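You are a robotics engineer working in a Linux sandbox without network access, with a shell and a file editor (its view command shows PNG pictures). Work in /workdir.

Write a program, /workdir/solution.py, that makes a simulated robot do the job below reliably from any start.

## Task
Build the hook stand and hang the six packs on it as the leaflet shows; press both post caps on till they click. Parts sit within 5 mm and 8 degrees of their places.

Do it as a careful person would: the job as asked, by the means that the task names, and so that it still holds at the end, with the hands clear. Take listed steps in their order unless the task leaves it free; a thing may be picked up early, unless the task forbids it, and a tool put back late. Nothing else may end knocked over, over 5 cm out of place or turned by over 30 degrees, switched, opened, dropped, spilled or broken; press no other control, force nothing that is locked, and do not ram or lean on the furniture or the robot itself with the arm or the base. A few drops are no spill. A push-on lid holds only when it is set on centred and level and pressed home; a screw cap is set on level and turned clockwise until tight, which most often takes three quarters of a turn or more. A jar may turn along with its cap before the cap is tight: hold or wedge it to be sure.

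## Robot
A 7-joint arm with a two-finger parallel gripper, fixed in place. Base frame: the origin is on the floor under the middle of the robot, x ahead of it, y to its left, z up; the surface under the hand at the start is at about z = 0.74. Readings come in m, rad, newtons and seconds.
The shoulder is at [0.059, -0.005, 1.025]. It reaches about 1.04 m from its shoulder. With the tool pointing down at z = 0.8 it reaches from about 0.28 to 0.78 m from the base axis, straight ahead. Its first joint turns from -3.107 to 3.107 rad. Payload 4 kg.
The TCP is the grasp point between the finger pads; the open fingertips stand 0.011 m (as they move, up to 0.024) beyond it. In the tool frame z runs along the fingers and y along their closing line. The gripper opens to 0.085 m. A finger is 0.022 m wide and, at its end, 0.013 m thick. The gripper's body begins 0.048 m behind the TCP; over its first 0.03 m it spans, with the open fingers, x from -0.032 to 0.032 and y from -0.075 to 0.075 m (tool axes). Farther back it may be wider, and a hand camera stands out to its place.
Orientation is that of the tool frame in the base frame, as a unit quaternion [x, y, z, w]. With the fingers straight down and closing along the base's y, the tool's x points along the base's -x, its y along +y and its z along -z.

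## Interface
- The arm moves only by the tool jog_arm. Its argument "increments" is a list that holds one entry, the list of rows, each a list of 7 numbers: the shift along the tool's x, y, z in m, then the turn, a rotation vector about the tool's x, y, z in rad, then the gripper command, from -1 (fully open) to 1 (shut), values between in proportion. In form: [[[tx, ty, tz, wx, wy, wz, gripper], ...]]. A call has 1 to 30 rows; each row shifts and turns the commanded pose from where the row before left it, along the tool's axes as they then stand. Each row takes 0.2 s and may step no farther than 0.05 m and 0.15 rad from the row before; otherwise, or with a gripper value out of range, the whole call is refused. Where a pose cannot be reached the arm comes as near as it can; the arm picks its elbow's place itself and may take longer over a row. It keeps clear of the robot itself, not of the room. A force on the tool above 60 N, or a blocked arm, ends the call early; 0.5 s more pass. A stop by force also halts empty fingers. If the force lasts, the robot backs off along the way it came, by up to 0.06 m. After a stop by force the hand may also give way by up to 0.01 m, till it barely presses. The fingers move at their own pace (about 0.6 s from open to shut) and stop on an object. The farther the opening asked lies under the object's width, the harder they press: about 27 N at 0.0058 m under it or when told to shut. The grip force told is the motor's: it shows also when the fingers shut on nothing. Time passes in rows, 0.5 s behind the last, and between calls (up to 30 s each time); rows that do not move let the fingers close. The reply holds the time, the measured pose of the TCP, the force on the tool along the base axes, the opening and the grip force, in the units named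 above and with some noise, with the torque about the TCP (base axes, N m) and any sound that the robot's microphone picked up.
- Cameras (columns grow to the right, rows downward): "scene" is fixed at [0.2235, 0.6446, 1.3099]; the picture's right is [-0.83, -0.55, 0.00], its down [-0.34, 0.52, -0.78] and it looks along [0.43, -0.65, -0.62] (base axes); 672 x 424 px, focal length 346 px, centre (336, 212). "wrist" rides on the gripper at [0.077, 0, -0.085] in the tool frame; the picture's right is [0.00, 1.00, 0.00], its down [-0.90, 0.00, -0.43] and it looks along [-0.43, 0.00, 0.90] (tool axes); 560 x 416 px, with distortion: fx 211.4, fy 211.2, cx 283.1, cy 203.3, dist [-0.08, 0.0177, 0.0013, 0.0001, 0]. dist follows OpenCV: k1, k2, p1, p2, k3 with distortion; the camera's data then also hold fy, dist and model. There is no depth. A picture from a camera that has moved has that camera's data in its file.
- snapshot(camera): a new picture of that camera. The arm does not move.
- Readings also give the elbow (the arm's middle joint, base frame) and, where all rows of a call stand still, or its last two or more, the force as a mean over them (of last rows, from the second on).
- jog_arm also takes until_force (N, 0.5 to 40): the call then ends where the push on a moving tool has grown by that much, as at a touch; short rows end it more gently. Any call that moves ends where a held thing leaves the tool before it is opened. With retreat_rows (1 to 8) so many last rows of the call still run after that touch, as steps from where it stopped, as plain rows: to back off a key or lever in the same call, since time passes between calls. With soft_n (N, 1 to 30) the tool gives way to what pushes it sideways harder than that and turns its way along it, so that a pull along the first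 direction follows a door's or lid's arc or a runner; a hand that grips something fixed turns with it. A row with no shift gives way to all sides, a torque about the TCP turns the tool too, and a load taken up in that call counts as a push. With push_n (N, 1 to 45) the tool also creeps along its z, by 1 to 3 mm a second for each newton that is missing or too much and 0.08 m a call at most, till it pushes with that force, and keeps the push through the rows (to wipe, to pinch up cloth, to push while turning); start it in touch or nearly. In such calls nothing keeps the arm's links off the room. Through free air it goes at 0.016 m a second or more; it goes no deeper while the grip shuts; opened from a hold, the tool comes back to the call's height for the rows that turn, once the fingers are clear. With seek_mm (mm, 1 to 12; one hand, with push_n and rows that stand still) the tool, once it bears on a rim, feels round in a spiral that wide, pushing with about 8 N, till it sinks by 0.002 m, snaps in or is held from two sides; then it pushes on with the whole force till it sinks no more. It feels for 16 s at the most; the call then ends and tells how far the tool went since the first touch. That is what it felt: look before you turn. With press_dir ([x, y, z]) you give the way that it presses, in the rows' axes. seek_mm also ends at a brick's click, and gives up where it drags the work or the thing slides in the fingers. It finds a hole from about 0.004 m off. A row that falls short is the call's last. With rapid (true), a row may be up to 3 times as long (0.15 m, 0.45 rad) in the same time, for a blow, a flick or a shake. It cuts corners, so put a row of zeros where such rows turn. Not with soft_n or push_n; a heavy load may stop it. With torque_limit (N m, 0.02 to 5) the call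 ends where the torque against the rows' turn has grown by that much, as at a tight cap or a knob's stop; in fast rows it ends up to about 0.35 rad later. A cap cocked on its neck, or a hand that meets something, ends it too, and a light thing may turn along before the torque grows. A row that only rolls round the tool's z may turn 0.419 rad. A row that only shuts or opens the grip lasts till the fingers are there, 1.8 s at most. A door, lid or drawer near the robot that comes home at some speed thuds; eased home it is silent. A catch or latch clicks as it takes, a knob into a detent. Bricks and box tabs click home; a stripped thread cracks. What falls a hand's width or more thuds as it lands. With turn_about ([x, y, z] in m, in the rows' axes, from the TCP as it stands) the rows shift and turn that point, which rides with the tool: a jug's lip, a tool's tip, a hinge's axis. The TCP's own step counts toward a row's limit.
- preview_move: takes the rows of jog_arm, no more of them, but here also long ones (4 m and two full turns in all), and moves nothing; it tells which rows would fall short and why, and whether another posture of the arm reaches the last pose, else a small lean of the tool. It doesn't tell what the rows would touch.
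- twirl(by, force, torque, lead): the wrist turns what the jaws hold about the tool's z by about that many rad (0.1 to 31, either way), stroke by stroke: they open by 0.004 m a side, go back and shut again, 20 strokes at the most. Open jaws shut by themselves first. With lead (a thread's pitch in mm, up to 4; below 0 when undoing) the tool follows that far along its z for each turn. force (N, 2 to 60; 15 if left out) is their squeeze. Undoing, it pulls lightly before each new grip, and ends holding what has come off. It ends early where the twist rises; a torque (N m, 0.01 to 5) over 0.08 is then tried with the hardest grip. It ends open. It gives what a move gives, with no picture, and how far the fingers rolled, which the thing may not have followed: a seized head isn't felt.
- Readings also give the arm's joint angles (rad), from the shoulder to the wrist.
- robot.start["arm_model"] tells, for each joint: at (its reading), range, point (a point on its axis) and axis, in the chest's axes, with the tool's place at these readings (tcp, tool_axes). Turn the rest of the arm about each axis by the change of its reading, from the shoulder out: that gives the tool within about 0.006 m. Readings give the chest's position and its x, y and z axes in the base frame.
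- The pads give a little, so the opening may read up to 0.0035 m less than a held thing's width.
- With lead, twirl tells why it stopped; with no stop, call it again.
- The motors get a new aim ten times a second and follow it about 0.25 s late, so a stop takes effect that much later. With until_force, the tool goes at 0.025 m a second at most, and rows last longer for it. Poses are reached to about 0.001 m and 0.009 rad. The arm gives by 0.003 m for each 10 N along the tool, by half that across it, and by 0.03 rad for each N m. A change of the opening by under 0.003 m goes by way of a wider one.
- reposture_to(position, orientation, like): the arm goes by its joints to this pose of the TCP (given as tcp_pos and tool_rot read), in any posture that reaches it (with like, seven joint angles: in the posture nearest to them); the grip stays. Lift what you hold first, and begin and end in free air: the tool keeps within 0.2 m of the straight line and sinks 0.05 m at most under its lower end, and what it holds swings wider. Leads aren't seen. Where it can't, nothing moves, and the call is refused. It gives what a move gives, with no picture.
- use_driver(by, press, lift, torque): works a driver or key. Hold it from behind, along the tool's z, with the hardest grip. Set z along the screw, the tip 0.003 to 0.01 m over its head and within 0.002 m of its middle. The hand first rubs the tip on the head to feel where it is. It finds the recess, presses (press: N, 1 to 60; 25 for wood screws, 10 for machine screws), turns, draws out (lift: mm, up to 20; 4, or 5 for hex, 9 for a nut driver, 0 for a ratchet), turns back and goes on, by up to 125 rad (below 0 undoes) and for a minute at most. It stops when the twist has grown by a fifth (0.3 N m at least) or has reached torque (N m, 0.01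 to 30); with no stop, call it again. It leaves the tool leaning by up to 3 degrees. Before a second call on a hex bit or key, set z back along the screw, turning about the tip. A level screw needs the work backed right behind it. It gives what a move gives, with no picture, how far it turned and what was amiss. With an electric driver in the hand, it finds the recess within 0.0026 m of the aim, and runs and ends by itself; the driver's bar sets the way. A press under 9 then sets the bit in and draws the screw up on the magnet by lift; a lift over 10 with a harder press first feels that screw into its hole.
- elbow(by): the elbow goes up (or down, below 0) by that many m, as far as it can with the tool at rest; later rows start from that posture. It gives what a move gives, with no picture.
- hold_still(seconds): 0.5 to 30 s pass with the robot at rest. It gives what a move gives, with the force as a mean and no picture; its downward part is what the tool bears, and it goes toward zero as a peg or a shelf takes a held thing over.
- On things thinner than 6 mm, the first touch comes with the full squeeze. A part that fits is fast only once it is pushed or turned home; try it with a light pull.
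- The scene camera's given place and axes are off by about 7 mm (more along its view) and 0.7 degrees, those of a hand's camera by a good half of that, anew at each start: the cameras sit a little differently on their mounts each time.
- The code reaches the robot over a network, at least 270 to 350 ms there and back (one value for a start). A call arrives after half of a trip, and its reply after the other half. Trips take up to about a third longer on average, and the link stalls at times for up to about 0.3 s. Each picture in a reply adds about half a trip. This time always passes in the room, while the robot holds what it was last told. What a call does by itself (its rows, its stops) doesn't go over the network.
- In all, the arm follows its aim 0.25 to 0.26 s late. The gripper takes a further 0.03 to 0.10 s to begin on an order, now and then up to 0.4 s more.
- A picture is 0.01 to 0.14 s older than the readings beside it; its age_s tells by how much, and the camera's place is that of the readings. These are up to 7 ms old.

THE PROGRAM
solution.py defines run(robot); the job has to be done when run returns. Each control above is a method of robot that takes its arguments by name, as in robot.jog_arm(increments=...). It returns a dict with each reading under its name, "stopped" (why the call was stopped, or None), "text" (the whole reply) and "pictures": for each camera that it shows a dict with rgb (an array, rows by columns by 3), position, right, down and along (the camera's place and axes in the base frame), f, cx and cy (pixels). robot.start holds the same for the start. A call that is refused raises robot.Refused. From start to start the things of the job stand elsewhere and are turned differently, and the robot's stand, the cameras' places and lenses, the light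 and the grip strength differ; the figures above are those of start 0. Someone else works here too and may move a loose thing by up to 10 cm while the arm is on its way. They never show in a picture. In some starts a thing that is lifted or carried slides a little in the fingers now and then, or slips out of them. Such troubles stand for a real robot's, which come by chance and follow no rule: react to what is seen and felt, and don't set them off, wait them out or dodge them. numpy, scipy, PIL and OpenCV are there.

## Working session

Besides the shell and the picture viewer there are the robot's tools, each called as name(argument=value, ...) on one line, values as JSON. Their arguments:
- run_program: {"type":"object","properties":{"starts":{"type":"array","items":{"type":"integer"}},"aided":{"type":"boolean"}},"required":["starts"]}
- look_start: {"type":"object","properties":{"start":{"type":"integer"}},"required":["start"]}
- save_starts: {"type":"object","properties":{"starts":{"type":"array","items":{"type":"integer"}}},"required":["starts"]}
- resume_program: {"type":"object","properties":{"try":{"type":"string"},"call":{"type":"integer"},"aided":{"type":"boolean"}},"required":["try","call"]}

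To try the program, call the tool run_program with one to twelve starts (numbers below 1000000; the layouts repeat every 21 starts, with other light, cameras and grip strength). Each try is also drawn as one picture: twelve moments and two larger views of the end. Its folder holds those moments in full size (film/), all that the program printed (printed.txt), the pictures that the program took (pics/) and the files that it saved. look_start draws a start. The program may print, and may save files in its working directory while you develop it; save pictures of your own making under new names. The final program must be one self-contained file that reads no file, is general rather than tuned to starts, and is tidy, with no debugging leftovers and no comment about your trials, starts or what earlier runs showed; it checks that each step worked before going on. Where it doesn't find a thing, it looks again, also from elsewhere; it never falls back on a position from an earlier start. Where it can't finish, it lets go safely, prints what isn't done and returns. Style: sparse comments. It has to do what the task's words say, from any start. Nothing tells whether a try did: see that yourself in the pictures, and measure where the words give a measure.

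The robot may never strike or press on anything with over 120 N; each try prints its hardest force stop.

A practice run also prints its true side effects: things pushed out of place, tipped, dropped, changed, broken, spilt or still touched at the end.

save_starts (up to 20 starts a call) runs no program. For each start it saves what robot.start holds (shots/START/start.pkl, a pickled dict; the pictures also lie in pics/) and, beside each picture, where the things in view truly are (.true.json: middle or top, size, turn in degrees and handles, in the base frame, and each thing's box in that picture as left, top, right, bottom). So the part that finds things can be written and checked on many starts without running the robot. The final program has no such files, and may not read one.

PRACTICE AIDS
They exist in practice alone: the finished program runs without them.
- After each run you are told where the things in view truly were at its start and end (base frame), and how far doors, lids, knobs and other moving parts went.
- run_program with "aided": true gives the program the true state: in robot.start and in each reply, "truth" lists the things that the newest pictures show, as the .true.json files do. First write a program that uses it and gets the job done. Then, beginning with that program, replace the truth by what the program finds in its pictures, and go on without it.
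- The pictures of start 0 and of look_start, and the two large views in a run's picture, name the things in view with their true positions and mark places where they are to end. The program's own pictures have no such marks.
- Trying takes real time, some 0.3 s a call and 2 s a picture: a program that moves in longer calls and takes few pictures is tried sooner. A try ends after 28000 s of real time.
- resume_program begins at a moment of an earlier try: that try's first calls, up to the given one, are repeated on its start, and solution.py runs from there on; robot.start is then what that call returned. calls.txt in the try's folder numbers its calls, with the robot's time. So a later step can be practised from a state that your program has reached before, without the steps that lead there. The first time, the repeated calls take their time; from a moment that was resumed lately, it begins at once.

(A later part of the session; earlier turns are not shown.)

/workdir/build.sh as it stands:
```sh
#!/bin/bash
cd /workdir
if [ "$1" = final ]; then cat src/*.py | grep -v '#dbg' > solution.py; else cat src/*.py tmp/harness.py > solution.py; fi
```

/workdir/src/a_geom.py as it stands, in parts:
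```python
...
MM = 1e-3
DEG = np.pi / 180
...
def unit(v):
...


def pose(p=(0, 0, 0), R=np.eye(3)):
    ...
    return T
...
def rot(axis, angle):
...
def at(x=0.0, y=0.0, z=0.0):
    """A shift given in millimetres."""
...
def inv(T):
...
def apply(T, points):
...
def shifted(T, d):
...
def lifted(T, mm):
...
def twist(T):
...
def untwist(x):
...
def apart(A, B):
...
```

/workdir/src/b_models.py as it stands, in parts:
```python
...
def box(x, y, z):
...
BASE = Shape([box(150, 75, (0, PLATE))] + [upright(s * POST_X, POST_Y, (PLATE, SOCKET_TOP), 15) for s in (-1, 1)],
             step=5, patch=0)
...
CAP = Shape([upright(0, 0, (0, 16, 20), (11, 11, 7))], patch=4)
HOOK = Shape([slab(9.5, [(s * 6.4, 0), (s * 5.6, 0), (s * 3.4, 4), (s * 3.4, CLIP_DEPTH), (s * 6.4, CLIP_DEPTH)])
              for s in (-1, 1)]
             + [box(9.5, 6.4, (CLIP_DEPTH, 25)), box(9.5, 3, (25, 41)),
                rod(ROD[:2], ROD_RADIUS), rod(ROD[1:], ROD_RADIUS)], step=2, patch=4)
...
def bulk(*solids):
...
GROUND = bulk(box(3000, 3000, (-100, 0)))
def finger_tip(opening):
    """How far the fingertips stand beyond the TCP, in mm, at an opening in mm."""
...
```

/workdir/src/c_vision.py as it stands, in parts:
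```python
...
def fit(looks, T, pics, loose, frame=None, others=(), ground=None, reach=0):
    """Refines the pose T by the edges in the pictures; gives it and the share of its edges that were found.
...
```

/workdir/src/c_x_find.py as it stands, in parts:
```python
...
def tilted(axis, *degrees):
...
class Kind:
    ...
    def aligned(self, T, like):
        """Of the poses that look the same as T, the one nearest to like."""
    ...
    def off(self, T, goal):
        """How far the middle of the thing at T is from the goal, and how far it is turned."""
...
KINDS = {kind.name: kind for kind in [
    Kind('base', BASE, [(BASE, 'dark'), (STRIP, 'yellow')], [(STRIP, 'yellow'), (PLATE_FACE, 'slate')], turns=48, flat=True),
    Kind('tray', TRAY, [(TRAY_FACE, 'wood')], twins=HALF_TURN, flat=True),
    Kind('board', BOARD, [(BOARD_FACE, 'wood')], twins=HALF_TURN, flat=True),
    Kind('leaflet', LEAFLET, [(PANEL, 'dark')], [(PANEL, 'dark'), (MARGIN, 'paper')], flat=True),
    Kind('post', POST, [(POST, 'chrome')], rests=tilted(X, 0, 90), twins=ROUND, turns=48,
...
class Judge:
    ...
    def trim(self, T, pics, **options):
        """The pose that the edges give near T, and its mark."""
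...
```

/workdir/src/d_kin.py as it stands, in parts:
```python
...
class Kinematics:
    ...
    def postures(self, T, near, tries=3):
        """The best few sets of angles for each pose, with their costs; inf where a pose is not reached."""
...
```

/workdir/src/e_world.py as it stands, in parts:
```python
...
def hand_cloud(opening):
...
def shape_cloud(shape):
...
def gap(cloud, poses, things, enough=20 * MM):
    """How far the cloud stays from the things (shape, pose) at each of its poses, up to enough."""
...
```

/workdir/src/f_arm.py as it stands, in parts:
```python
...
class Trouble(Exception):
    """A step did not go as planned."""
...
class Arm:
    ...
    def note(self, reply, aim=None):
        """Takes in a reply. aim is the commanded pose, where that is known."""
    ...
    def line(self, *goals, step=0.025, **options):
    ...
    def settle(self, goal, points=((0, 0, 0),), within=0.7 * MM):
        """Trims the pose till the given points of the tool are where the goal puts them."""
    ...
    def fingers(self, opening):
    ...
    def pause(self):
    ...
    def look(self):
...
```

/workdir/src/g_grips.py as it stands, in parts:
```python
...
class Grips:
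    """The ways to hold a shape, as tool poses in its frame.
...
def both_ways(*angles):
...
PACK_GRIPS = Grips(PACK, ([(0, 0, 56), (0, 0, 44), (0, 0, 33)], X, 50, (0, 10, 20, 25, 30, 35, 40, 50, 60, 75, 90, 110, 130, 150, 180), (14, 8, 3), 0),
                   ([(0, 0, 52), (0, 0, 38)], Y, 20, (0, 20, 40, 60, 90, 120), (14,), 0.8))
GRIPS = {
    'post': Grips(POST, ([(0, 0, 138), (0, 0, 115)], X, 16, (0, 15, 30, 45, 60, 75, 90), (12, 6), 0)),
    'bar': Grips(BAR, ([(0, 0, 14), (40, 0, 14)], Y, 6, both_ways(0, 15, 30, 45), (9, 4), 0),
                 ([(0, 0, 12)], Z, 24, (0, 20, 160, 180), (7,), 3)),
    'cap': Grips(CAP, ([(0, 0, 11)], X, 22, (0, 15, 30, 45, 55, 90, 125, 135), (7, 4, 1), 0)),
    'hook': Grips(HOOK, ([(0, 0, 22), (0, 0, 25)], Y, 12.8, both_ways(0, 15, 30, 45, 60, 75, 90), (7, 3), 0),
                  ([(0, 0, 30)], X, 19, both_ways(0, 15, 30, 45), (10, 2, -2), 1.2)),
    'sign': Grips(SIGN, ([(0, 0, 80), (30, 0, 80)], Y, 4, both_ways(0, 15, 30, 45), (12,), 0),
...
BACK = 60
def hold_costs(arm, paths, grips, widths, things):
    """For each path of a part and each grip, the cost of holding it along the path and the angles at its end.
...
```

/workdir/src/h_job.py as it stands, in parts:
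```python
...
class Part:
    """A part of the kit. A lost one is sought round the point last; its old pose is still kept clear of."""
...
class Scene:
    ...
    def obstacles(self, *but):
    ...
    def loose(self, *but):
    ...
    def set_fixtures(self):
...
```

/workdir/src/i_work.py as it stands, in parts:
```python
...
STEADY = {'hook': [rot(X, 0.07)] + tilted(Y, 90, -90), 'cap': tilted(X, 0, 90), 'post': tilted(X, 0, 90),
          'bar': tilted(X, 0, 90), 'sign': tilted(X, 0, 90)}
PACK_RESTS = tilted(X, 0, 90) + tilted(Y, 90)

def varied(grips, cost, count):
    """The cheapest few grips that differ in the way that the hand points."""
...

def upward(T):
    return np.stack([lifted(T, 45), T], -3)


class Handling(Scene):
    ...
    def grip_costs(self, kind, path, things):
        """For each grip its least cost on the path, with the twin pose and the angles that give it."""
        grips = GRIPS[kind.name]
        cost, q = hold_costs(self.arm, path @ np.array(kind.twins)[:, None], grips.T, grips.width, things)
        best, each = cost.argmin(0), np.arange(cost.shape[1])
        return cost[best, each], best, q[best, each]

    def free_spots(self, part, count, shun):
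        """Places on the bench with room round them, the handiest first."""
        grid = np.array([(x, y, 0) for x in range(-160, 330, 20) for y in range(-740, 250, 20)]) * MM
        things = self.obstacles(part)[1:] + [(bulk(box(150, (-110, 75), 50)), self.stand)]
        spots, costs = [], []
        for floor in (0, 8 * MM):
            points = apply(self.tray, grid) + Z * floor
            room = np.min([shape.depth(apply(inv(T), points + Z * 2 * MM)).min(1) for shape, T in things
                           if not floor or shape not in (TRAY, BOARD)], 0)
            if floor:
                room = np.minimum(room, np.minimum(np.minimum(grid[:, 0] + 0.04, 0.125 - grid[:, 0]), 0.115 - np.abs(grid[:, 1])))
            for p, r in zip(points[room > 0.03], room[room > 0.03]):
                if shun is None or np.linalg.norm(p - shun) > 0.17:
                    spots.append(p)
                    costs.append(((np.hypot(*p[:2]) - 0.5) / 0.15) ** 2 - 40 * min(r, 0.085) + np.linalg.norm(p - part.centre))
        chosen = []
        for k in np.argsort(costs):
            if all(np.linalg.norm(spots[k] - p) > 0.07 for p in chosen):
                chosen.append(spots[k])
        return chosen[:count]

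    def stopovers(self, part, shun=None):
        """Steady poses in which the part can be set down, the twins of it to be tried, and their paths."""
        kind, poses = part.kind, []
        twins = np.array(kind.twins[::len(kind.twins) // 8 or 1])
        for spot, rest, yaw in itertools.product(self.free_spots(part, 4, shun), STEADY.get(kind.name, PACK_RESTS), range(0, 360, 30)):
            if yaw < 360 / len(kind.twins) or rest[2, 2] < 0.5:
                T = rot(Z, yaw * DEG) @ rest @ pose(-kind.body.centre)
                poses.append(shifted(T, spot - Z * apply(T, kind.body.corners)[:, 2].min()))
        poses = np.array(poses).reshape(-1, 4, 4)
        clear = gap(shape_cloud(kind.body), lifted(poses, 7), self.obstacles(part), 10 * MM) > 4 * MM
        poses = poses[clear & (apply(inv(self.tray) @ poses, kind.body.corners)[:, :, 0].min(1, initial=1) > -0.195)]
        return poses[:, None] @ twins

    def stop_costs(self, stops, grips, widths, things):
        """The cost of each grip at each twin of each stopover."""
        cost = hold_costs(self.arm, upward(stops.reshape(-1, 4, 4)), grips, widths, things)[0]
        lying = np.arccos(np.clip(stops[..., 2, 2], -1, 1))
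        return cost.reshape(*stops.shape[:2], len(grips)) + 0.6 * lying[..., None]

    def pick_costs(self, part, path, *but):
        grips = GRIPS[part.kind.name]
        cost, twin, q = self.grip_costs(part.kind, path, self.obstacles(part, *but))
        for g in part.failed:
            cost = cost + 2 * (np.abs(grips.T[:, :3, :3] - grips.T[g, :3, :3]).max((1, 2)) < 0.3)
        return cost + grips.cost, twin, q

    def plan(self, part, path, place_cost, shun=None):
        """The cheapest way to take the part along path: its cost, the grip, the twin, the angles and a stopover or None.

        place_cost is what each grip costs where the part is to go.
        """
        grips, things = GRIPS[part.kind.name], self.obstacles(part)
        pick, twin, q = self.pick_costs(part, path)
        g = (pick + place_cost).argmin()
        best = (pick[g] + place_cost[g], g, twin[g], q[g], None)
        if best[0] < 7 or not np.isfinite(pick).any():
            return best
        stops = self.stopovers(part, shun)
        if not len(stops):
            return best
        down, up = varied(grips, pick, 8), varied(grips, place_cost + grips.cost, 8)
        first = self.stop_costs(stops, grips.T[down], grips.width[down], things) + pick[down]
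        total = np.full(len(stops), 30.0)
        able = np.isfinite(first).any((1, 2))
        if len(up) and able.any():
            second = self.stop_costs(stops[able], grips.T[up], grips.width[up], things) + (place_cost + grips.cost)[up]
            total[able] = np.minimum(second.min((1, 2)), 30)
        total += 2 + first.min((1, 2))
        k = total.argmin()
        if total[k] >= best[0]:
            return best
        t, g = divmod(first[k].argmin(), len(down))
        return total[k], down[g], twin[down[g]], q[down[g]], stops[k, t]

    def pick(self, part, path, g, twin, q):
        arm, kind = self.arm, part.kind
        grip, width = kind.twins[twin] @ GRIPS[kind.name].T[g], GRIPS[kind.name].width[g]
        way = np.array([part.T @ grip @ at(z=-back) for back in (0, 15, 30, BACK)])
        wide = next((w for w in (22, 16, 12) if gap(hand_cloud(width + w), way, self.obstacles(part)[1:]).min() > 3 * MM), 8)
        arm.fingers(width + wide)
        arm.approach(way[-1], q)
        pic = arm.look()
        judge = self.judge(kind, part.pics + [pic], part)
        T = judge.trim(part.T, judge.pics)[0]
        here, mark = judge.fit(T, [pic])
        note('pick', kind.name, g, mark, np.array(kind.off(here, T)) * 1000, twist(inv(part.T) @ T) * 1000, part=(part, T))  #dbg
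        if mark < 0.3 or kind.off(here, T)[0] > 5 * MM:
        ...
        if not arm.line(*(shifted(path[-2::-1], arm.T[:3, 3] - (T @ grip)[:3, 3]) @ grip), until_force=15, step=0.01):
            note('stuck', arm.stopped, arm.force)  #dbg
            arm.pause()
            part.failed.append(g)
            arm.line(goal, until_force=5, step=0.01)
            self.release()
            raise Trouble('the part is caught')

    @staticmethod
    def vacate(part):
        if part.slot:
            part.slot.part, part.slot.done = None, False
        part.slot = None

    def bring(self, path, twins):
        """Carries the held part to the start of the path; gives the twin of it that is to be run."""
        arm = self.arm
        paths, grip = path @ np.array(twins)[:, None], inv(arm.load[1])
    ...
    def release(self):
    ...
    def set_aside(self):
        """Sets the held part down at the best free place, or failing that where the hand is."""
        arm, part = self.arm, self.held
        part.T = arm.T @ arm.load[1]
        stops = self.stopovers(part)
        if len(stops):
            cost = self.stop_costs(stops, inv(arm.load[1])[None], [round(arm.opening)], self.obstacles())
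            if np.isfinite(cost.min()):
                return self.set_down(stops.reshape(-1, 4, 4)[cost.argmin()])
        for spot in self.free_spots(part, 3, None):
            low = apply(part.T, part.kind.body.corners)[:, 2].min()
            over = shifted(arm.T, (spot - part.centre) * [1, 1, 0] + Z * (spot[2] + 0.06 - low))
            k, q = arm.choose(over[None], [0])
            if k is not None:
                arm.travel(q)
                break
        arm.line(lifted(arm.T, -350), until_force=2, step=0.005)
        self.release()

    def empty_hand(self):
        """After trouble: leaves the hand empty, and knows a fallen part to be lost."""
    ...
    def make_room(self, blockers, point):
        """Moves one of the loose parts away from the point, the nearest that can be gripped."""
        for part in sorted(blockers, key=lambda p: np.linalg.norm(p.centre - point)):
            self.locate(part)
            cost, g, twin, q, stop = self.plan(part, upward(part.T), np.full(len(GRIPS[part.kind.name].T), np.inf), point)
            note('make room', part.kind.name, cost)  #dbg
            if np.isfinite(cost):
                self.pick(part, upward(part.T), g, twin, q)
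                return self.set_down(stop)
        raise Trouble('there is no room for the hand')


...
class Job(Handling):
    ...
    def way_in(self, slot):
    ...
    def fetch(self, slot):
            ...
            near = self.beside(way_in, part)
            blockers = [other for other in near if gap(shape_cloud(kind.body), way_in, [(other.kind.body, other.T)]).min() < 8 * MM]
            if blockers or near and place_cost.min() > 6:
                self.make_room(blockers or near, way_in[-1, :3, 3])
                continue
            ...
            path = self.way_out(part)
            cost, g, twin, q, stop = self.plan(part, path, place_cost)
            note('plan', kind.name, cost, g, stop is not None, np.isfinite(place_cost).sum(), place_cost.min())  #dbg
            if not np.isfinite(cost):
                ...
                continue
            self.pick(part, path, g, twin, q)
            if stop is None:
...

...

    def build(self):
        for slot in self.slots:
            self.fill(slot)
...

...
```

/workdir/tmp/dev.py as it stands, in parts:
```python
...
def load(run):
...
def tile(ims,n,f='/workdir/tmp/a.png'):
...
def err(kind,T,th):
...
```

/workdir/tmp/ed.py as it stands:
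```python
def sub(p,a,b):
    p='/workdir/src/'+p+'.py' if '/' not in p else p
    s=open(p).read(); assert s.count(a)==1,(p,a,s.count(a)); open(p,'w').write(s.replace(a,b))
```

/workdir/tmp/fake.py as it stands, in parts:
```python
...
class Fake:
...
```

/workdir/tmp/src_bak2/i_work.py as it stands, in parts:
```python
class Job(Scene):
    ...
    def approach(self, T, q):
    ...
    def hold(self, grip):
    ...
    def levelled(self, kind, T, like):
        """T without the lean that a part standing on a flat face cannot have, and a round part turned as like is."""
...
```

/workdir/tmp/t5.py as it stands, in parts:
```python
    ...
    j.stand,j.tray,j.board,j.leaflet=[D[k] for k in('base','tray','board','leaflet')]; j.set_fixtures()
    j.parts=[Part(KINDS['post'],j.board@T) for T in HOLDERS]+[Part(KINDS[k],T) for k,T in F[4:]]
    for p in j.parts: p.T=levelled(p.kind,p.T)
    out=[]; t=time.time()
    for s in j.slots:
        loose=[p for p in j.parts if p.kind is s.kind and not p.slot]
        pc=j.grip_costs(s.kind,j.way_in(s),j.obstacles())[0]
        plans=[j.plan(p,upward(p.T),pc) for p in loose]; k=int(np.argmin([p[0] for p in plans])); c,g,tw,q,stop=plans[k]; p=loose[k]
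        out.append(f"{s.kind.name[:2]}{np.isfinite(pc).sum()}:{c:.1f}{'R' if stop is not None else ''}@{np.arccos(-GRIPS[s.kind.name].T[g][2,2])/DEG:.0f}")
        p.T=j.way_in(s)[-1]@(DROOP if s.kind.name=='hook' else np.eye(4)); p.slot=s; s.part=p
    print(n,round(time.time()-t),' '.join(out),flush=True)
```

View /workdir/start0/pics/000_scene.png

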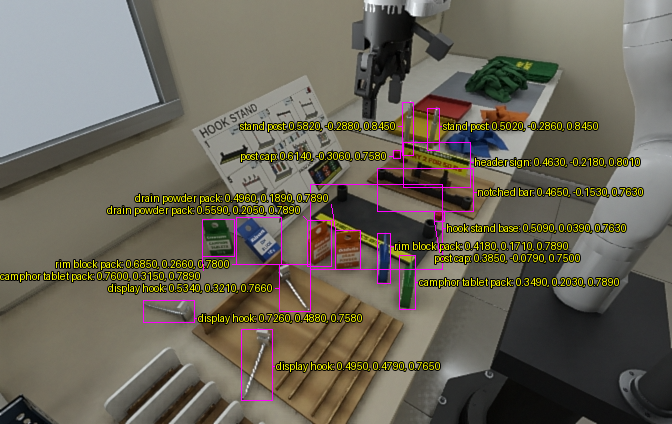

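```bash
cd /workdir; export OMP_NUM_THREADS=1 OPENBLAS_NUM_THREADS=1; cp -r src tmp/src_bak3; cat > tmp/e.py <<'E'
exec(open('tmp/ed.py').read())
sub('g_grips','''                   ([(0, 0, 52), (0, 0, 38)], Y, 20, (0, 20, 40, 60, 90, 120), (14,), 0.8))''','''                   ([(0, 0, 20), (0, 0, 10)], X, 50, (45, 60, 75, 90, 110, 130), (8, 3), 1),
                   ([(0, 0, 52), (0, 0, 38)], Y, 20, (0, 10, 20, 30, 45, 60, 90, 120), (14, 6), 0.8))''')
sub('g_grips','''    'hook': Grips(HOOK, ([(0, 0, 22), (0, 0, 25)], Y, 12.8, both_ways(0, 15, 30, 45, 60, 75, 90), (7, 3), 0),
                  ([(0, 0, 30)], X, 19, both_ways(0, 15, 30, 45), (10, 2, -2), 1.2)),''','''    'hook': Grips(HOOK, ([(0, 0, 22), (0, 0, 25)], Y, 12.8, both_ways(0, 15, 30, 45), (7, 3), 0),
                  *[([(s * 4, 0, 16)], Y, 12.8, s * np.array((30, 40, 50, 60, 75, 90, 105, 120, 135)), (7, 3), 0.3) for s in (-1, 1)],
                  ([(0, 0, 30)], X, 19, both_ways(0, 15, 30, 45), (10, 2, -2), 1.2)),''')
sub('i_work','''        """For each grip its least cost on the path, with the twin pose and the angles that give it."""
        grips = GRIPS[kind.name]
        cost, q = hold_costs(self.arm, path @ np.array(kind.twins)[:, None], grips.T, grips.width, things)
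        best, each = cost.argmin(0), np.arange(cost.shape[1])
        return cost[best, each], best, q[best, each]
''','''        """For each grip its least cost on the path, with the tool's pose in the part's frame and the angles for that."""
        grips, twins = GRIPS[kind.name], np.array(kind.twins)[:, None]
        return cheapest(*hold_costs(self.arm, path @ twins, grips.T, grips.width, things), twins @ grips.T)

    def skew_costs(self, part, things):
        """Like grip_costs, for a hand that is turned or leant off the part's faces: shutting it then turns the part."""
        grips, twins = GRIPS[part.kind.name], np.array(part.kind.twins[::len(part.kind.twins) // 8 or 1])[:, None]
        tools = part.T @ twins @ grips.T
        pads = tools[..., :3, 3] + tools[..., :3, 2] * (finger_tip(grips.width)[:, None] - 6) * MM
        skews = tilted(Z, -30, -15, 15, 30) + tilted(unit(np.cross(part.centre, Z)), 10, 20)
        tools = np.concatenate([pose(pads) @ skew @ pose(-pads) @ tools for skew in skews])
        cost, q = hold_costs(self.arm, upward(np.eye(4))[None], tools.reshape(-1, 4, 4), np.tile(grips.width + 16, len(tools)),
                             things + [(part.kind.body, part.T)])
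        return cheapest(cost.reshape(len(tools), -1) + 3, q.reshape(len(tools), -1, 7), inv(part.T) @ tools)
''')
sub('i_work','''def upward(T):''','''def cheapest(cost, q, stances):
    best = cost.argmin(0), np.arange(cost.shape[1])
    return cost[best], stances[best], q[best]


def upward(T):''')
sub('i_work','''    def pick_costs(self, part, path, *but):
        grips = GRIPS[part.kind.name]
        cost, twin, q = self.grip_costs(part.kind, path, self.obstacles(part, *but))
        for g in part.failed:
            cost = cost + 2 * (np.abs(grips.T[:, :3, :3] - grips.T[g, :3, :3]).max((1, 2)) < 0.3)
        return cost + grips.cost, twin, q
''','''    def pick_costs(self, part, path):
        grips, things = GRIPS[part.kind.name], self.obstacles(part)
        cost, stance, q = self.grip_costs(part.kind, path, things)
        if cost.min() > 4 and not part.slot:
            cost, stance, q = cheapest(*(np.array(both) for both in np.array([(cost, q, stance), None][:1], object)[0]))
        for g in part.failed:
            cost = cost + 2 * (np.abs(grips.T[:, :3, :3] - grips.T[g, :3, :3]).max((1, 2)) < 0.3)
        return cost + grips.cost, stance, q
''')
sub('i_work','''            cost, stance, q = cheapest(*(np.array(both) for both in np.array([(cost, q, stance), None][:1], object)[0]))
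''','''            cost, stance, q = cheapest(*map(np.array, zip((cost, stance, q), self.skew_costs(part, things))))
''')
sub('i_work','''def cheapest(cost, q, stances):''','''def cheapest(cost, stances, q):''')
sub('i_work','''        return cheapest(*hold_costs(self.arm, path @ twins, grips.T, grips.width, things), twins @ grips.T)
''','''        cost, q = hold_costs(self.arm, path @ twins, grips.T, grips.width, things)
        return cheapest(cost, twins @ grips.T, q)
''')
sub('i_work','''q.reshape(len(tools), -1, 7), inv(part.T) @ tools)''','''inv(part.T) @ tools, q.reshape(len(tools), -1, 7))''')
s=open('src/i_work.py').read()
a=s.index('    def plan(self'); b=s.index('    @staticmethod\n    def vacate')
s=s[:a]+'''    def plan(self, part, path, place_cost, shun=None):
        """The cheapest way to take the part along path: its cost, what pick needs, and a stopover or None.

        place_cost is what each grip costs where the part is to go.
        """
        grips, things = GRIPS[part.kind.name], self.obstacles(part) + [(SITE, self.stand)]
        pick, stance, q = self.pick_costs(part, path)
        g = (pick + place_cost).argmin()
        cost, stop = pick[g] + place_cost[g], None
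        if cost > 7 and np.isfinite(pick).any() and len(stops := self.stopovers(part, shun)):
            down, up = varied(grips, pick, 8), varied(grips, place_cost + grips.cost, 8)
            first = self.stop_costs(stops, grips.T[down], grips.width[down], things) + pick[down]
            total, able = np.full(len(stops), 30.0), np.isfinite(first).any((1, 2))
            if len(up) and able.any():
                second = self.stop_costs(stops[able], grips.T[up], grips.width[up], things) + (place_cost + grips.cost)[up]
                total[able] = np.minimum(second.min((1, 2)), 30)
            total += 2 + first.min((1, 2))
            k = total.argmin()
            if total[k] < cost:
                twin, j = divmod(first[k].argmin(), len(down))
                cost, g, stop = total[k], down[j], stops[k, twin]
        return cost, (g, stance[g], q[g]), stop

    def pick(self, part, path, g, stance, q):
        """Takes hold of the part with grip g, the tool at stance in the part's frame, and runs the path backwards."""
        arm, kind = self.arm, part.kind
        grip, width = GRIPS[kind.name].T[g], GRIPS[kind.name].width[g]
        way = np.array([part.T @ stance @ at(z=-back) for back in (0, 15, 30, BACK)])
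        wide = max(width + np.array((22, 16, 12, 8, 28)), key=lambda w: gap(hand_cloud(w), way, self.obstacles()[1:], 3 * MM).min())
        arm.fingers(wide)
        arm.approach(way[-1], q)
        pic = arm.look()
        judge = self.judge(kind, part.pics + [pic], part)
        T = judge.trim(part.T, judge.pics)[0]
        here, mark = judge.fit(T, [pic])
        note('pick', kind.name, g, mark, np.array(kind.off(here, T)) * 1000, twist(inv(part.T) @ T) * 1000, part=(part, T))  #dbg
        if mark < 0.3 or kind.off(here, T)[0] > 5 * MM:
            raise Trouble('the part has moved')
        T = levelled(kind, kind.aligned(T, part.T))
        path, part.T, goal = T @ inv(part.T) @ path, T, T @ stance
        arm.line(goal @ at(z=15 - BACK))
        arm.line(goal, until_force=5, step=0.01)
        blocked = arm.stopped and apart(goal, arm.T)[0] > 3 * MM
        if not arm.stopped:
            arm.settle(goal)
        if not blocked:
            arm.fingers(0)
        note('grip', blocked, width, arm.opening, arm.reply['finger_force'], arm.force, twist(inv(goal) @ arm.T) * 1000)  #dbg
        if blocked or not max(width - 4.5, 1) < arm.opening < width + 2.5:
            part.failed.append(g)
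            arm.fingers(wide)
            arm.line(goal @ at(z=-BACK))
            raise Trouble('the fingers did not get hold of the part')
        self.held, arm.load = part, (kind.body, inv(grip @ untwist(twist(inv(goal) @ arm.T) * [1, 0, 1, 0, 1, 0])))
        self.vacate(part)
        if not arm.line(*(path[-2::-1] @ inv(T) @ arm.T), until_force=15, step=0.01):
            note('stuck', arm.stopped, arm.force)  #dbg
            arm.pause()
            part.failed.append(g)
            arm.line(goal, until_force=5, step=0.01)
            self.release()
            raise Trouble('the part is caught')

'''+s[b:]
open('src/i_work.py','w').write(s)
sub('i_work','''            cost, g, twin, q, stop = self.plan(part, upward(part.T), np.full(''','''            cost, hold, stop = self.plan(part, upward(part.T), np.full(''')
sub('i_work','''                self.pick(part, upward(part.T), g, twin, q)''','''                self.pick(part, upward(part.T), *hold)''')
sub('i_work','''            cost, g, twin, q, stop = self.plan(part, path, place_cost)
            note('plan', kind.name, cost, g, stop''','''            cost, hold, stop = self.plan(part, path, place_cost)
            note('plan', kind.name, cost, hold[0], stop''')
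sub('i_work','''            self.pick(part, path, g, twin, q)''','''            self.pick(part, path, *hold)''')
sub('i_work','''things = self.obstacles(part)[1:] + [(bulk(box(150, (-110, 75), 50)), self.stand)]''','''things = self.obstacles(part)[1:] + [(bulk(box(150, (-110, 75), 50)), self.stand)]''')
sub('i_work','''PACK_RESTS = ''','''SITE = bulk(box(140, (28, 52), (0, 212)), box(105, (-62, 45), (78, 200)))
PACK_RESTS = ''')
sub('i_work','''    def build(self):
''','''    def clear_site(self):
        """Moves away the parts that could not be gripped once the stand is up."""
        for part in self.loose():
            for _ in range(3):
                if part.lost or part.kind.name in ('post', 'bar', 'sign') or np.linalg.norm(part.centre - self.stand[:3, 3]) > 0.28:
                    break
                free, built = (self.grip_costs(part.kind, upward(part.T), self.fixed + [(BASE, self.stand)] + site)[0].min()
                               for site in ([], [(SITE, self.stand)]))
                note('site', part.kind.name, free, built)  #dbg
                if built < min(free + 2.5, 6):
                    break
                try:
                    self.make_room([part], self.stand[:3, 3])
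                except Trouble as trouble:
                    note('TROUBLE', trouble, self.arm.stopped)  #dbg
                    self.empty_hand()

    def build(self):
        self.clear_site()
''')
s=open('tmp/t5.py').read().replace("c,g,tw,q,stop=plans[k]","c,(g,tw,q),stop=plans[k]").replace("    for s in j.slots:\n","""    for p in j.parts:
        if p.kind.name=='cap': p.T=pose(p.centre)@pose(-CAP.centre)
        if p.kind.name not in('post','bar','sign') and np.linalg.norm(p.centre-j.stand[:3,3])<.28:
            a,b=(j.grip_costs(p.kind,upward(p.T),j.fixed+[(BASE,j.stand)]+x)[0].min() for x in ([],[(SITE,j.stand)]))
            if b>=min(a+2.5,6):
                c,h,stop=j.plan(p,upward(p.T),np.full(len(GRIPS[p.kind.name].T),np.inf),j.stand[:3,3]); out.append(f'[clear {p.kind.name} {a:.1f} {b:.1f} {c:.1f}]')
                if stop is not None: p.T=stop
    for s in j.slots:
""",1)
open('tmp/t5.py','w').write(s)
E
python tmp/e.py; (python tmp/t5.py "(0,2,3,1,7,20)" > tmp/o1 2>&1 &  python tmp/t5.py "(10,14,17,18,5,15)" > tmp/o2 2>&1; wait); cat tmp/o1 tmp/o2
```

```text
0 93 po46:0.2@0 po48:0.3@0 ba40:0.8@0 ca36:1.2@0 ca36:1.7@0 ho53:1.3@0 ho49:1.3@0 ho54:3.4@15 bl47:1.1@20 or38:1.7@30 gr68:1.8@30 bl117:2.8@50 or105:1.9@35 gr144:5.0@35 si26:0.5@0
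2 81 po48:0.2@0 po46:0.2@0 ba50:2.0@15 ca36:0.7@0 ca36:0.8@0 ho56:1.3@0 ho62:1.3@0 ho55:inf@45 bl32:0.9@10 or24:2.4@0 gr12:2.5@30 bl65:1.2@0 or34:2.5@30 gr17:2.6@0 si27:0.4@0
3 83 po48:0.2@0 po48:0.3@0 ba50:0.6@0 ca36:0.8@0 ca36:1.3@0 ho54:1.1@0 ho59:2.1@30 ho53:inf@45 bl24:1.0@10 or24:2.1@25 gr25:5.9R@30 bl58:0.9@10 or31:2.2@0 gr54:35.9R@90 si27:0.3@0
1 88 po48:0.2@0 po40:0.2@0 ba50:0.7@0 ca36:0.8@0 ca36:1.1@0 ho56:2.5@0 ho62:3.7@40 ho55:4.7@0 bl32:1.0@10 or18:2.3@25 gr7:2.4@25 bl78:0.7@0 or22:2.8@0 gr10:4.1@25 si27:0.4@0
7 99 po48:0.3@0 po46:0.3@0 ba50:0.7@0 ca36:0.9@0 ca36:1.6@15 ho56:1.3@0 ho61:1.3@0 ho54:1.4@15 bl12:1.0@10 or4:2.3@0 gr2:3.3@10 bl16:1.6@10 or4:6.1R@20 gr4:3.1@0 si27:0.4@0
20 89 po48:0.4@0 po48:0.5@0 ba50:0.8@0 ca36:0.9@0 ca36:1.0@0 ho56:1.3@0 ho62:1.4@15 ho55:3.4@15 bl42:1.0@10 or24:2.6@0 gr5:2.6@25 bl97:0.7@0 or38:2.6@0 gr10:2.3@0 si27:0.5@0
10 86 po48:0.3@0 po48:0.4@0 ba50:0.6@0 ca36:0.7@0 ca36:0.7@0 ho56:1.1@0 ho62:1.4@15 ho55:6.9R@40 bl26:1.0@10 or22:2.0@25 gr21:1.9@25 bl47:0.6@0 or36:2.2@0 gr38:2.2@0 si27:0.3@0
14 86 po48:0.2@0 po48:0.3@0 ba50:0.7@0 ca36:1.1@0 ca36:1.1@0 ho54:4.0@30 ho52:10.7R@60 ho54:35.7R@60 bl29:1.0@10 or30:1.8@30 gr39:1.8@30 bl49:0.6@0 or73:2.1@0 gr99:inf@0 si27:0.5@0
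17 94 [clear hook inf inf inf] po41:0.2@0 po48:0.4@0 ba38:0.7@0 ca36:1.2@15 ca36:1.2@0 ho48:1.4@0 ho46:3.4@15 ho54:inf@45 bl36:0.9@10 or38:1.7@30 gr25:1.7@30 bl84:6.7R@60 or73:1.9@25 gr26:2.2@0 si27:0.4@0
18 103 [clear hook inf inf inf] po48:0.2@0 po46:0.2@0 ba50:2.3@0 ca36:1.3@15 ca36:1.8@15 ho56:0.9@0 ho62:4.1@0 ho55:inf@45 bl32:1.5@10 or10:2.1@0 gr2:3.4@20 bl66:2.0@35 or13:2.6@0 gr4:36.4R@75 si27:0.4@0
5 86 po47:0.2@0 po48:0.5@0 ba36:0.8@0 ca36:1.0@0 ca36:1.3@0 ho41:1.5@0 ho47:1.6@15 ho51:inf@45 bl32:1.2@10 or36:2.3@25 gr31:1.7@25 bl70:3.5@40 or77:inf@0 gr60:2.1@0 si27:0.5@0
15 81 po46:0.4@15 po46:0.1@0 ba50:1.0@0 ca30:1.2@15 ca36:0.9@0 ho40:2.0@30 ho46:2.0@15 ho48:6.0R@45 bl42:0.9@10 or41:1.8@25 gr36:2.0@25 bl103:3.4@60 or102:4.4@75 gr78:2.2@0 si27:0.5@0
```

```bash
cd /workdir; export OMP_NUM_THREADS=1 OPENBLAS_NUM_THREADS=1; cat > tmp/t16.py <<'E'
exec(open('tmp/fake.py').read())
G=GRIPS['hook']
print(len(G.T)); print([(int(round(np.arctan2(-T[0,2],-T[2,2])/DEG)),int(w)) for T,w in zip(G.T[::2],G.width[::2])])
for n in (2,17,14):
    F=pickle.load(open(f'tmp/found{n}.pkl','rb')); D=dict(F); j=Job(Fake(n))
    j.stand,j.tray,j.board,j.leaflet=[D[k] for k in('base','tray','board','leaflet')]; j.set_fixtures()
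    j.parts=[Part(KINDS[k],T) for k,T in F[4:]]
    for p in j.parts:
        if p.kind.name=='hook' and p.T[2,2]<.5:
            print(n,p.T.round(2)[:3],p.centre)
            tools=p.T@G.T
            reach=np.isfinite(j.arm.kin.postures(tools,j.arm.q)[1].min(1))
            g=np.array([gap(hand_cloud(w+8),t[None],j.obstacles(p))[0] for t,w in zip(tools,G.width)])*1000
            c=j.pick_costs(p,upward(p.T))[0]
            for k in np.nonzero(tools[:,2,2]<-.3)[0]: print('  ',k,int(round(np.arctan2(-G.T[k,0,2],-G.T[k,2,2])/DEG)),G.width[k],reach[k],g[k].round(1),c[k].round(1),end=';')
            print()
E
python tmp/t16.py
```

```text
110
[(-45, 12), (-30, 12), (-30, 12), (-15, 12), (-15, 12), (0, 12), (0, 12), (15, 12), (15, 12), (30, 12), (30, 12), (45, 12), (-45, 12), (-45, 12), (-30, 12), (-30, 12), (-15, 12), (-15, 12), (0, 12), (0, 12), (15, 12), (15, 12), (30, 12), (30, 12), (45, 12), (45, 12), (-30, 12), (-40, 12), (-50, 12), (-60, 12), (30, 12), (40, 12), (50, 12), (60, 12), (0, 19), (0, 19), (0, 19), (0, 19), (0, 19), (0, 19), (0, 19), (0, 19), (0, 19), (0, 19), (0, 19), (0, 19), (0, 19), (0, 19), (0, 19), (0, 19), (0, 19), (0, 19), (0, 19), (0, 19), (0, 19)]
2 [[-0.01 -0.68  0.74  0.66]
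 [ 0.03  0.74  0.68  0.42]
 [-1.    0.03  0.01  0.75]] [0.706 0.401 0.748]
   0 -45 12.8 False -0.2 inf;   1 -45 12.8 False -0.2 inf;   2 -30 12.8 False -3.5 inf;   3 -30 12.8 False -26.2 inf;   4 -30 12.8 False -1.4 inf;   5 -30 12.8 False -24.1 inf;   24 -45 12.8 False -3.1 inf;   25 -45 12.8 False -3.1 inf;   26 -45 12.8 False -0.2 inf;   27 -45 12.8 False -0.2 inf;   28 -30 12.8 False -3.4 inf;   29 -30 12.8 False -26.1 inf;   30 -30 12.8 False -1.4 inf;   31 -30 12.8 False -24.1 inf;   52 -30 12.8 False 2.5 inf;   53 -30 12.8 False -20.2 inf;   54 -40 12.8 False 3.2 inf;   55 -40 12.8 False 3.2 inf;   56 -50 12.8 False 4.2 inf;   57 -50 12.8 False 4.2 inf;   58 -60 12.8 False 5.5 inf;   59 -60 12.8 False 5.5 inf;
17 [[-0.06 -0.54 -0.84  0.16]
 [-0.05 -0.84  0.55  0.52]
 [-1.    0.07  0.02  0.76]] [0.173 0.572 0.755]
   0 -45 12.8 True -1.6 inf;   1 -45 12.8 True -1.6 inf;   2 -30 12.8 True -3.3 inf;   3 -30 12.8 True -16.8 inf;   4 -30 12.8 True -1.3 inf;   5 -30 12.8 True -14.7 inf;   24 -45 12.8 True -2.8 inf;   25 -45 12.8 True -2.8 inf;   26 -45 12.8 True -1.4 inf;   27 -45 12.8 True -1.0 inf;   28 -30 12.8 True -3.3 inf;   29 -30 12.8 True -16.7 inf;   30 -30 12.8 True -1.2 inf;   31 -30 12.8 True -14.6 inf;   52 -30 12.8 True -1.0 inf;   53 -30 12.8 True -10.9 inf;   54 -40 12.8 True -0.4 inf;   55 -40 12.8 True -0.4 inf;   56 -50 12.8 True 0.4 inf;   57 -50 12.8 True 0.4 inf;   58 -60 12.8 True 1.7 inf;   59 -60 12.8 True 1.7 inf;
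14 [[-0.01 -0.85  0.52  0.4 ]
 [ 0.12  0.52  0.85  0.31]
 [-0.99  0.07  0.1   0.76]] [0.455 0.305 0.76 ]
   0 -45 12.8 True -8.3 inf;   1 -45 12.8 True -6.5 inf;   2 -30 12.8 False -8.5 inf;   3 -30 12.8 False -9.9 inf;   4 -30 12.8 False -9.0 inf;   5 -30 12.8 False -9.5 inf;   6 -15 12.8 False -9.5 inf;   7 -15 12.8 False -37.8 inf;   8 -15 12.8 False -9.4 inf;   9 -15 12.8 False -36.3 inf;   24 -45 12.8 True -8.8 inf;   25 -45 12.8 True -7.6 inf;   26 -45 12.8 True -7.5 inf;   27 -45 12.8 True -6.3 inf;   28 -30 12.8 False -8.9 inf;   29 -30 12.8 False -9.2 inf;   30 -30 12.8 False -10.0 inf;   31 -30 12.8 False -9.8 inf;   32 -15 12.8 False -9.0 inf;   33 -15 12.8 False -37.5 inf;   34 -15 12.8 False -10.0 inf;   35 -15 12.8 False -36.0 inf;   52 -30 12.8 False -9.4 inf;   53 -30 12.8 False -8.5 inf;   54 -40 12.8 False -8.2 inf;   55 -40 12.8 False -8.5 inf;   56 -50 12.8 True -3.9 inf;   57 -50 12.8 True -3.1 inf;   58 -60 12.8 True -0.8 5.7;   59 -60 12.8 True -0.8 5.4;
14 [[ 0.03 -0.84 -0.54  0.54]
 [ 0.02 -0.54  0.84  0.2 ]
 [-1.   -0.03 -0.    0.75]] [0.568 0.245 0.751]
   0 -45 12.8 True -0.7 inf;   1 -45 12.8 True -8.9 inf;   2 -30 12.8 True -6.2 inf;   3 -30 12.8 True -29.0 inf;   4 -30 12.8 True -8.8 inf;   5 -30 12.8 True -27.0 inf;   24 -45 12.8 True -3.6 inf;   25 -45 12.8 True -8.9 inf;   26 -45 12.8 True -0.7 inf;   27 -45 12.8 True -8.1 inf;   28 -30 12.8 True -8.5 inf;   29 -30 12.8 True -29.0 inf;   30 -30 12.8 True -9.5 inf;   31 -30 12.8 True -27.0 inf;   52 -30 12.8 True -4.1 inf;   53 -30 12.8 True -23.0 inf;   54 -40 12.8 True 2.8 inf;   55 -40 12.8 True -9.5 inf;   56 -50 12.8 True 3.8 inf;   57 -50 12.8 True -0.6 inf;   58 -60 12.8 True 5.1 2.2;   59 -60 12.8 True 5.1 inf;
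```

```bash
cd /workdir; export OMP_NUM_THREADS=1 OPENBLAS_NUM_THREADS=1; cat > tmp/e.py <<'E'
exec(open('tmp/ed.py').read())
sub('g_grips','''                  *[([(s * 4, 0, 16)], Y, 12.8, s * np.array((30, 40, 50, 60, 75, 90, 105, 120, 135)), (7, 3), 0.3) for s in (-1, 1)],
''','''                  *[([(s * 4, 0, z)], Y, 12.8, s * np.array(angles), (7, 3), 0.3) for s in (-1, 1)
                    for z, angles in ((16, (30, 40, 50)), (21, (45, 60, 75)), (25, (75, 90, 105, 120)))],
                  ([(0, 0, 20.5)], Z, 41, (60, 75, 90, 105, 120, -60, -75, -90, -105, -120), (5,), 3),
''')
s=open('tmp/t16.py').read().replace("            for k in np.nonzero(tools[:,2,2]<-.3)[0]","            for k in np.nonzero(np.isfinite(c))[0]"); open('tmp/t16.py','w').write(s)
E
python tmp/e.py; python tmp/t16.py;  (python tmp/t5.py "(2,3,10)" > tmp/o1 2>&1 &  python tmp/t5.py "(14,17,18)" > tmp/o2 2>&1; wait); cat tmp/o1 tmp/o2
```

```text
170
[(-45, 12), (-30, 12), (-30, 12), (-15, 12), (-15, 12), (0, 12), (0, 12), (15, 12), (15, 12), (30, 12), (30, 12), (45, 12), (-45, 12), (-45, 12), (-30, 12), (-30, 12), (-15, 12), (-15, 12), (0, 12), (0, 12), (15, 12), (15, 12), (30, 12), (30, 12), (45, 12), (45, 12), (-30, 12), (-40, 12), (-50, 12), (-45, 12), (-45, 12), (-60, 12), (-75, 12), (-75, 12), (-90, 12), (-90, 12), (-105, 12), (-105, 12), (-120, 12), (-120, 12), (30, 12), (40, 12), (50, 12), (45, 12), (45, 12), (60, 12), (75, 12), (75, 12), (90, 12), (90, 12), (105, 12), (105, 12), (120, 12), (120, 12), (90, 41), (90, 41), (90, 41), (90, 41), (90, 41), (-90, 41), (-90, 41), (-90, 41), (-90, 41), (-90, 41), (0, 19), (0, 19), (0, 19), (0, 19), (0, 19), (0, 19), (0, 19), (0, 19), (0, 19), (0, 19), (0, 19), (0, 19), (0, 19), (0, 19), (0, 19), (0, 19), (0, 19), (0, 19), (0, 19), (0, 19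), (0, 19)]
2 [[-0.01 -0.68  0.74  0.66]
 [ 0.03  0.74  0.68  0.42]
 [-1.    0.03  0.01  0.75]] [0.706 0.401 0.748]
   72 -105 12.8 True 3.9 2.5;   73 -105 12.8 True 3.9 2.3;   74 -105 12.8 True 7.7 2.2;   75 -105 12.8 True 7.7 2.1;   76 -120 12.8 True 2.0 3.7;   77 -120 12.8 True 2.0 3.9;   78 -120 12.8 True 4.8 2.8;   79 -120 12.8 True 4.8 3.0;
17 [[-0.06 -0.54 -0.84  0.16]
 [-0.05 -0.84  0.55  0.52]
 [-1.    0.07  0.02  0.76]] [0.173 0.572 0.755]
   66 -75 12.8 True 3.5 2.5;   67 -75 12.8 True 3.5 2.2;   68 -90 12.8 True 2.6 2.8;   69 -90 12.8 True 2.6 2.5;   70 -90 12.8 True 6.4 2.1;   71 -90 12.8 True 6.5 1.8;   74 -105 12.8 True 3.8 2.7;   75 -105 12.8 True 3.8 2.4;
14 [[-0.01 -0.85  0.52  0.4 ]
 [ 0.12  0.52  0.85  0.31]
 [-0.99  0.07  0.1   0.76]] [0.455 0.305 0.76 ]
   68 -90 12.8 True 6.7 2.0;   69 -90 12.8 True 6.7 1.6;   70 -90 12.8 True 10.2 2.1;   71 -90 12.8 True 10.7 1.7;   72 -105 12.8 True 4.3 2.6;   73 -105 12.8 True 4.3 2.5;   74 -105 12.8 True 5.5 2.7;   75 -105 12.8 True 5.0 2.6;
14 [[ 0.03 -0.84 -0.54  0.54]
 [ 0.02 -0.54  0.84  0.2 ]
 [-1.   -0.03 -0.    0.75]] [0.568 0.245 0.751]
   62 -60 12.8 True 5.1 2.2;   64 -75 12.8 True 3.6 2.3;   65 -75 12.8 True 3.6 2.0;   66 -75 12.8 True 7.4 1.9;   67 -75 12.8 True 7.4 1.6;   68 -90 12.8 True 6.1 1.8;   69 -90 12.8 True 6.1 1.5;   70 -90 12.8 True 10.1 1.9;   71 -90 12.8 True 10.1 1.6;   72 -105 12.8 True 3.7 2.5;   73 -105 12.8 True 3.7 2.2;   74 -105 12.8 True 7.5 2.1;   75 -105 12.8 True 7.5 1.9;   76 -120 12.8 True 1.7 3.9;   77 -120 12.8 True 1.7 3.7;   78 -120 12.8 True 5.1 2.7;   79 -120 12.8 True 5.1 2.4;   120 -90 41.0 True 3.4 5.9;   121 -90 41.0 True 3.4 5.5;   122 -90 41.0 True 4.9 5.0;   123 -90 41.0 True 4.3 4.7;   124 -90 41.0 True 2.7 6.7;   125 -90 41.0 True 2.7 6.6;
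2 89 po48:0.2@0 po46:0.2@0 ba50:2.0@15 ca36:0.7@0 ca36:0.8@0 ho59:1.3@0 ho66:1.3@0 ho57:35.2R@105 bl32:0.9@10 or24:2.4@0 gr12:2.5@30 bl65:1.2@0 or34:2.5@30 gr17:2.6@0 si27:0.4@0
3 63 po48:0.2@0 po48:0.3@0 ba50:0.6@0 ca36:0.8@0 ca36:1.3@0 ho57:1.1@0 ho63:2.1@30 ho55:inf@45 bl24:1.0@10 or24:2.1@25 gr25:5.9R@30 bl58:0.9@10 or31:2.2@0 gr54:35.9R@90 si27:0.3@0
10 31 po48:0.3@0 po48:0.4@0 ba50:0.6@0 ca36:0.7@0 ca36:0.7@0 ho59:1.1@0 ho66:1.4@15 ho57:6.3R@45 bl26:1.0@10 or22:2.0@25 gr21:1.9@25 bl47:0.6@0 or36:2.2@0 gr38:2.2@0 si27:0.3@0
14 93 po48:0.2@0 po48:0.3@0 ba50:0.7@0 ca36:1.1@0 ca36:1.1@0 ho57:4.0@30 ho54:34.8R@90 ho54:34.9R@90 bl29:1.0@10 or30:1.8@30 gr39:1.8@30 bl49:0.6@0 or73:2.1@0 gr99:inf@0 si27:0.5@0
17 65 po41:0.2@0 po48:0.4@0 ba38:0.7@0 ca36:1.2@15 ca36:1.2@0 ho50:1.4@0 ho46:3.4@15 ho54:34.8R@90 bl36:0.9@10 or38:1.7@30 gr25:1.7@30 bl84:6.7R@60 or73:1.9@25 gr26:2.2@0 si27:0.4@0
18 44 [clear hook inf inf inf] po48:0.2@0 po46:0.2@0 ba50:2.3@0 ca36:1.3@15 ca36:1.8@15 ho59:0.9@0 ho66:4.1@0 ho57:inf@45 bl32:1.5@10 or10:2.1@0 gr2:3.4@20 bl66:2.0@35 or13:2.6@0 gr4:36.4R@75 si27:0.4@0
```

```bash
cd /workdir; export OMP_NUM_THREADS=1 OPENBLAS_NUM_THREADS=1; cat > tmp/e.py <<'E'
exec(open('tmp/ed.py').read())
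s=open('src/i_work.py').read()
a=s.index('    def stopovers(self'); b=s.index('    def pick_costs')
s=s[:a]+'''    def stopovers(self, part, shun=None):
        """For each way of resting: the places to set the part down, each with its twins, and the grips that clear the bench."""
        kind, spots, grips = part.kind, self.free_spots(part, 4, shun), GRIPS[part.kind.name]
        twins = np.array(kind.twins[::len(kind.twins) // 8 or 1])
        for rest in STEADY.get(kind.name, PACK_RESTS):
            T = rest @ pose(-kind.body.centre)
            T = shifted(T, -Z * apply(T, kind.body.corners)[:, 2].min())
            yaws = np.arange(0, 360 if rest[2, 2] < 0.5 else 360 / len(kind.twins), 30) * DEG
            poses = (pose(np.reshape(spots, (-1, 1, 3))) @ rot(Z, yaws) @ T).reshape(-1, 4, 4)
            clear = gap(shape_cloud(kind.body), lifted(poses, 7), self.obstacles(part), 10 * MM) > 4 * MM
            poses = poses[clear & (apply(inv(self.tray) @ poses, kind.body.corners)[:, :, 0].min(1, initial=1) > -0.195)]
            usable = [gap(hand_cloud(w + 8), T @ twins @ G, [(GROUND, np.eye(4))], 2 * MM).max() > 1.5 * MM
                      for G, w in zip(grips.T, grips.width)]
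            if len(poses):
                yield poses[:, None] @ twins, np.where(usable, 0, np.inf)

    def stop_costs(self, stops, grips, widths, things):
        """The cost of each grip at each twin of each stopover."""
        cost = hold_costs(self.arm, upward(stops.reshape(-1, 4, 4)), grips, widths, things)[0]
        lying = np.arccos(np.clip(stops[..., 2, 2], -1, 1))
        return cost.reshape(*stops.shape[:2], len(grips)) + 0.6 * lying[..., None]

'''+s[b:]
a=s.index('        if cost > 7 and np.isfinite(pick)'); b=s.index('        return cost, (g, stance[g]')
s=s[:a]+'''        for stops, unusable in self.stopovers(part, shun) if cost > 7 else ():
            down, up = varied(grips, pick + unusable, 6), varied(grips, place_cost + grips.cost + unusable, 6)
            if not len(down) or cost < 9 and stop is not None:
                continue
            first = self.stop_costs(stops, grips.T[down], grips.width[down], things) + pick[down]
            total, able = np.full(len(stops), 30.0), np.isfinite(first).any((1, 2))
            if len(up) and able.any():
                second = self.stop_costs(stops[able], grips.T[up], grips.width[up], things) + (place_cost + grips.cost)[up]
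                total[able] = np.minimum(second.min((1, 2)), 30)
            total += 2 + first.min((1, 2))
            k = total.argmin()
            if total[k] < cost:
                twin, j = divmod(first[k].argmin(), len(down))
                cost, g, stop = total[k], down[j], stops[k, twin]
'''+s[b:]
open('src/i_work.py','w').write(s)
sub('i_work','''        stops = self.stopovers(part)
        if len(stops):
''','''        for stops, _ in self.stopovers(part):
''')
s=open('tmp/t5.py').read().replace("        p.T=j.way_in(s)","""        for _ in range(3):
            if stop is None: break
            p.T=stop; c,(g,tw,q),stop=j.plan(p,upward(p.T),pc); out[-1]+=f">{c:.1f}@{np.arccos(-GRIPS[s.kind.name].T[g][2,2])/DEG:.0f}"
        p.T=j.way_in(s)""").replace("j.parts=[Part(KINDS['post']","th=things(pickle.load(open(f'runs/007_start{n}/data.pkl','rb'))); F=F[:4]+[f for f in F[4:] if 'FALSE' not in err(KINDS[f[0]],f[1],th)]\n    j.parts=[Part(KINDS['post']").replace("        pc=j.grip","        if not loose: continue\n        pc=j.grip")
open('tmp/t5.py','w').write(s)
E
python tmp/e.py;  (python tmp/t5.py "(2,3,10,7)" > tmp/o1 2>&1 &  python tmp/t5.py "(14,17,18,15)" > tmp/o2 2>&1; wait); cat tmp/o1 tmp/o2
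```

```text
2 90 po48:0.2@0 po46:0.2@0 ba50:2.0@15 ca36:0.7@0 ca36:0.8@0 ho59:1.3@0 ho66:1.3@0 ho57:35.2R@105>11.3@90>4.3@45 bl32:0.9@10 or24:2.4@0 gr12:2.5@30 bl65:1.2@0 or34:2.5@30 gr17:2.6@0 si27:0.4@0
Traceback (most recent call last):
  File "/workdir/tmp/t5.py", line 21, in <module>
    pc=j.grip_costs(s.kind,j.way_in(s),j.obstacles())[0]
                           ~~~~~~~~^^^
  File "/workdir/src/i_work.py", line 294, in way_in
    root, bend, tip = apply(self.hook_of(slot).part.T, ROD * MM)
                            ^^^^^^^^^^^^^^^^^^^^^^^^^
AttributeError: 'NoneType' object has no attribute 'T'
Traceback (most recent call last):
  File "/workdir/tmp/t5.py", line 21, in <module>
    pc=j.grip_costs(s.kind,j.way_in(s),j.obstacles())[0]
                           ~~~~~~~~^^^
  File "/workdir/src/i_work.py", line 294, in way_in
    root, bend, tip = apply(self.hook_of(slot).part.T, ROD * MM)
                            ^^^^^^^^^^^^^^^^^^^^^^^^^
AttributeError: 'NoneType' object has no attribute 'T'
```

```bash
cd /workdir; export OMP_NUM_THREADS=1 OPENBLAS_NUM_THREADS=1; sed -i 's/        if not loose: continue/        if not loose: s.part=Part(s.kind,j.way_in(s)[-1]); s.part.slot=s; j.parts.append(s.part); continue/' tmp/t5.py;  (python tmp/t5.py "(3,10,7)" > tmp/o1 2>&1 &  python tmp/t5.py "(14,17,18)" > tmp/o2 2>&1; wait); cat tmp/o1 tmp/o2; ./build.sh; python -c "import solution"
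```

```text
3 93 po48:0.2@0 po48:0.3@0 ba50:0.6@0 ca36:0.8@0 ca36:1.3@0 ho57:1.1@0 ho63:2.1@30 bl24:1.0@10 or24:2.1@25 gr25:5.9R@30>2.2@25 bl58:0.9@10 or31:2.2@0 gr57:35.9R@90>8.0@75>2.1@25 si27:0.3@0
10 84 po48:0.3@0 po48:0.4@0 ba50:0.6@0 ca36:0.7@0 ca36:0.7@0 ho59:1.1@0 ho66:1.4@15 ho57:6.3R@45>1.2@0 bl26:1.0@10 or22:2.0@25 gr21:1.9@25 bl47:0.6@0 or36:2.2@0 gr38:2.2@0 si27:0.3@0
7 99 po48:0.3@0 po46:0.3@0 ba50:0.7@0 ca36:0.9@0 ca36:1.6@15 ho59:1.3@0 ho65:1.3@0 ho56:1.4@15 bl12:1.0@10 or4:2.3@0 gr2:3.3@10 bl16:1.6@10 or4:6.1R@20>2.2@0 gr4:3.1@0 si27:0.4@0
14 98 po48:0.2@0 po48:0.3@0 ba50:0.7@0 ca36:1.1@0 ca36:1.1@0 ho57:34.8R@90>34.8@90>34.8@90>34.8@90 ho54:34.9R@90>34.9@90>34.9@90>34.9@90 bl29:1.0@10 or30:1.8@30 gr44:1.8@30 bl49:0.6@0 or73:2.1@0 gr103:inf@0 si27:0.5@0
17 100 po41:0.2@0 po48:0.4@0 ba38:0.7@0 ca36:1.2@15 ca36:1.2@0 ho50:1.4@0 ho46:3.4@15 ho54:11.6R@90>5.6@30 bl36:0.9@10 or38:1.7@30 gr25:1.7@30 bl84:6.7R@60>0.4@0 or73:1.9@25 gr26:2.2@0 si27:0.4@0
18 100 po48:0.2@0 po46:0.2@0 ba50:2.3@0 ca36:1.3@15 ca36:1.8@15 ho59:0.9@0 ho66:1.8@0 bl32:1.5@10 or10:2.1@0 gr6:2.9@10 bl66:2.0@35 or13:2.6@0 gr9:36.4R@75>9.0@75>2.1@10 si27:0.4@0
```

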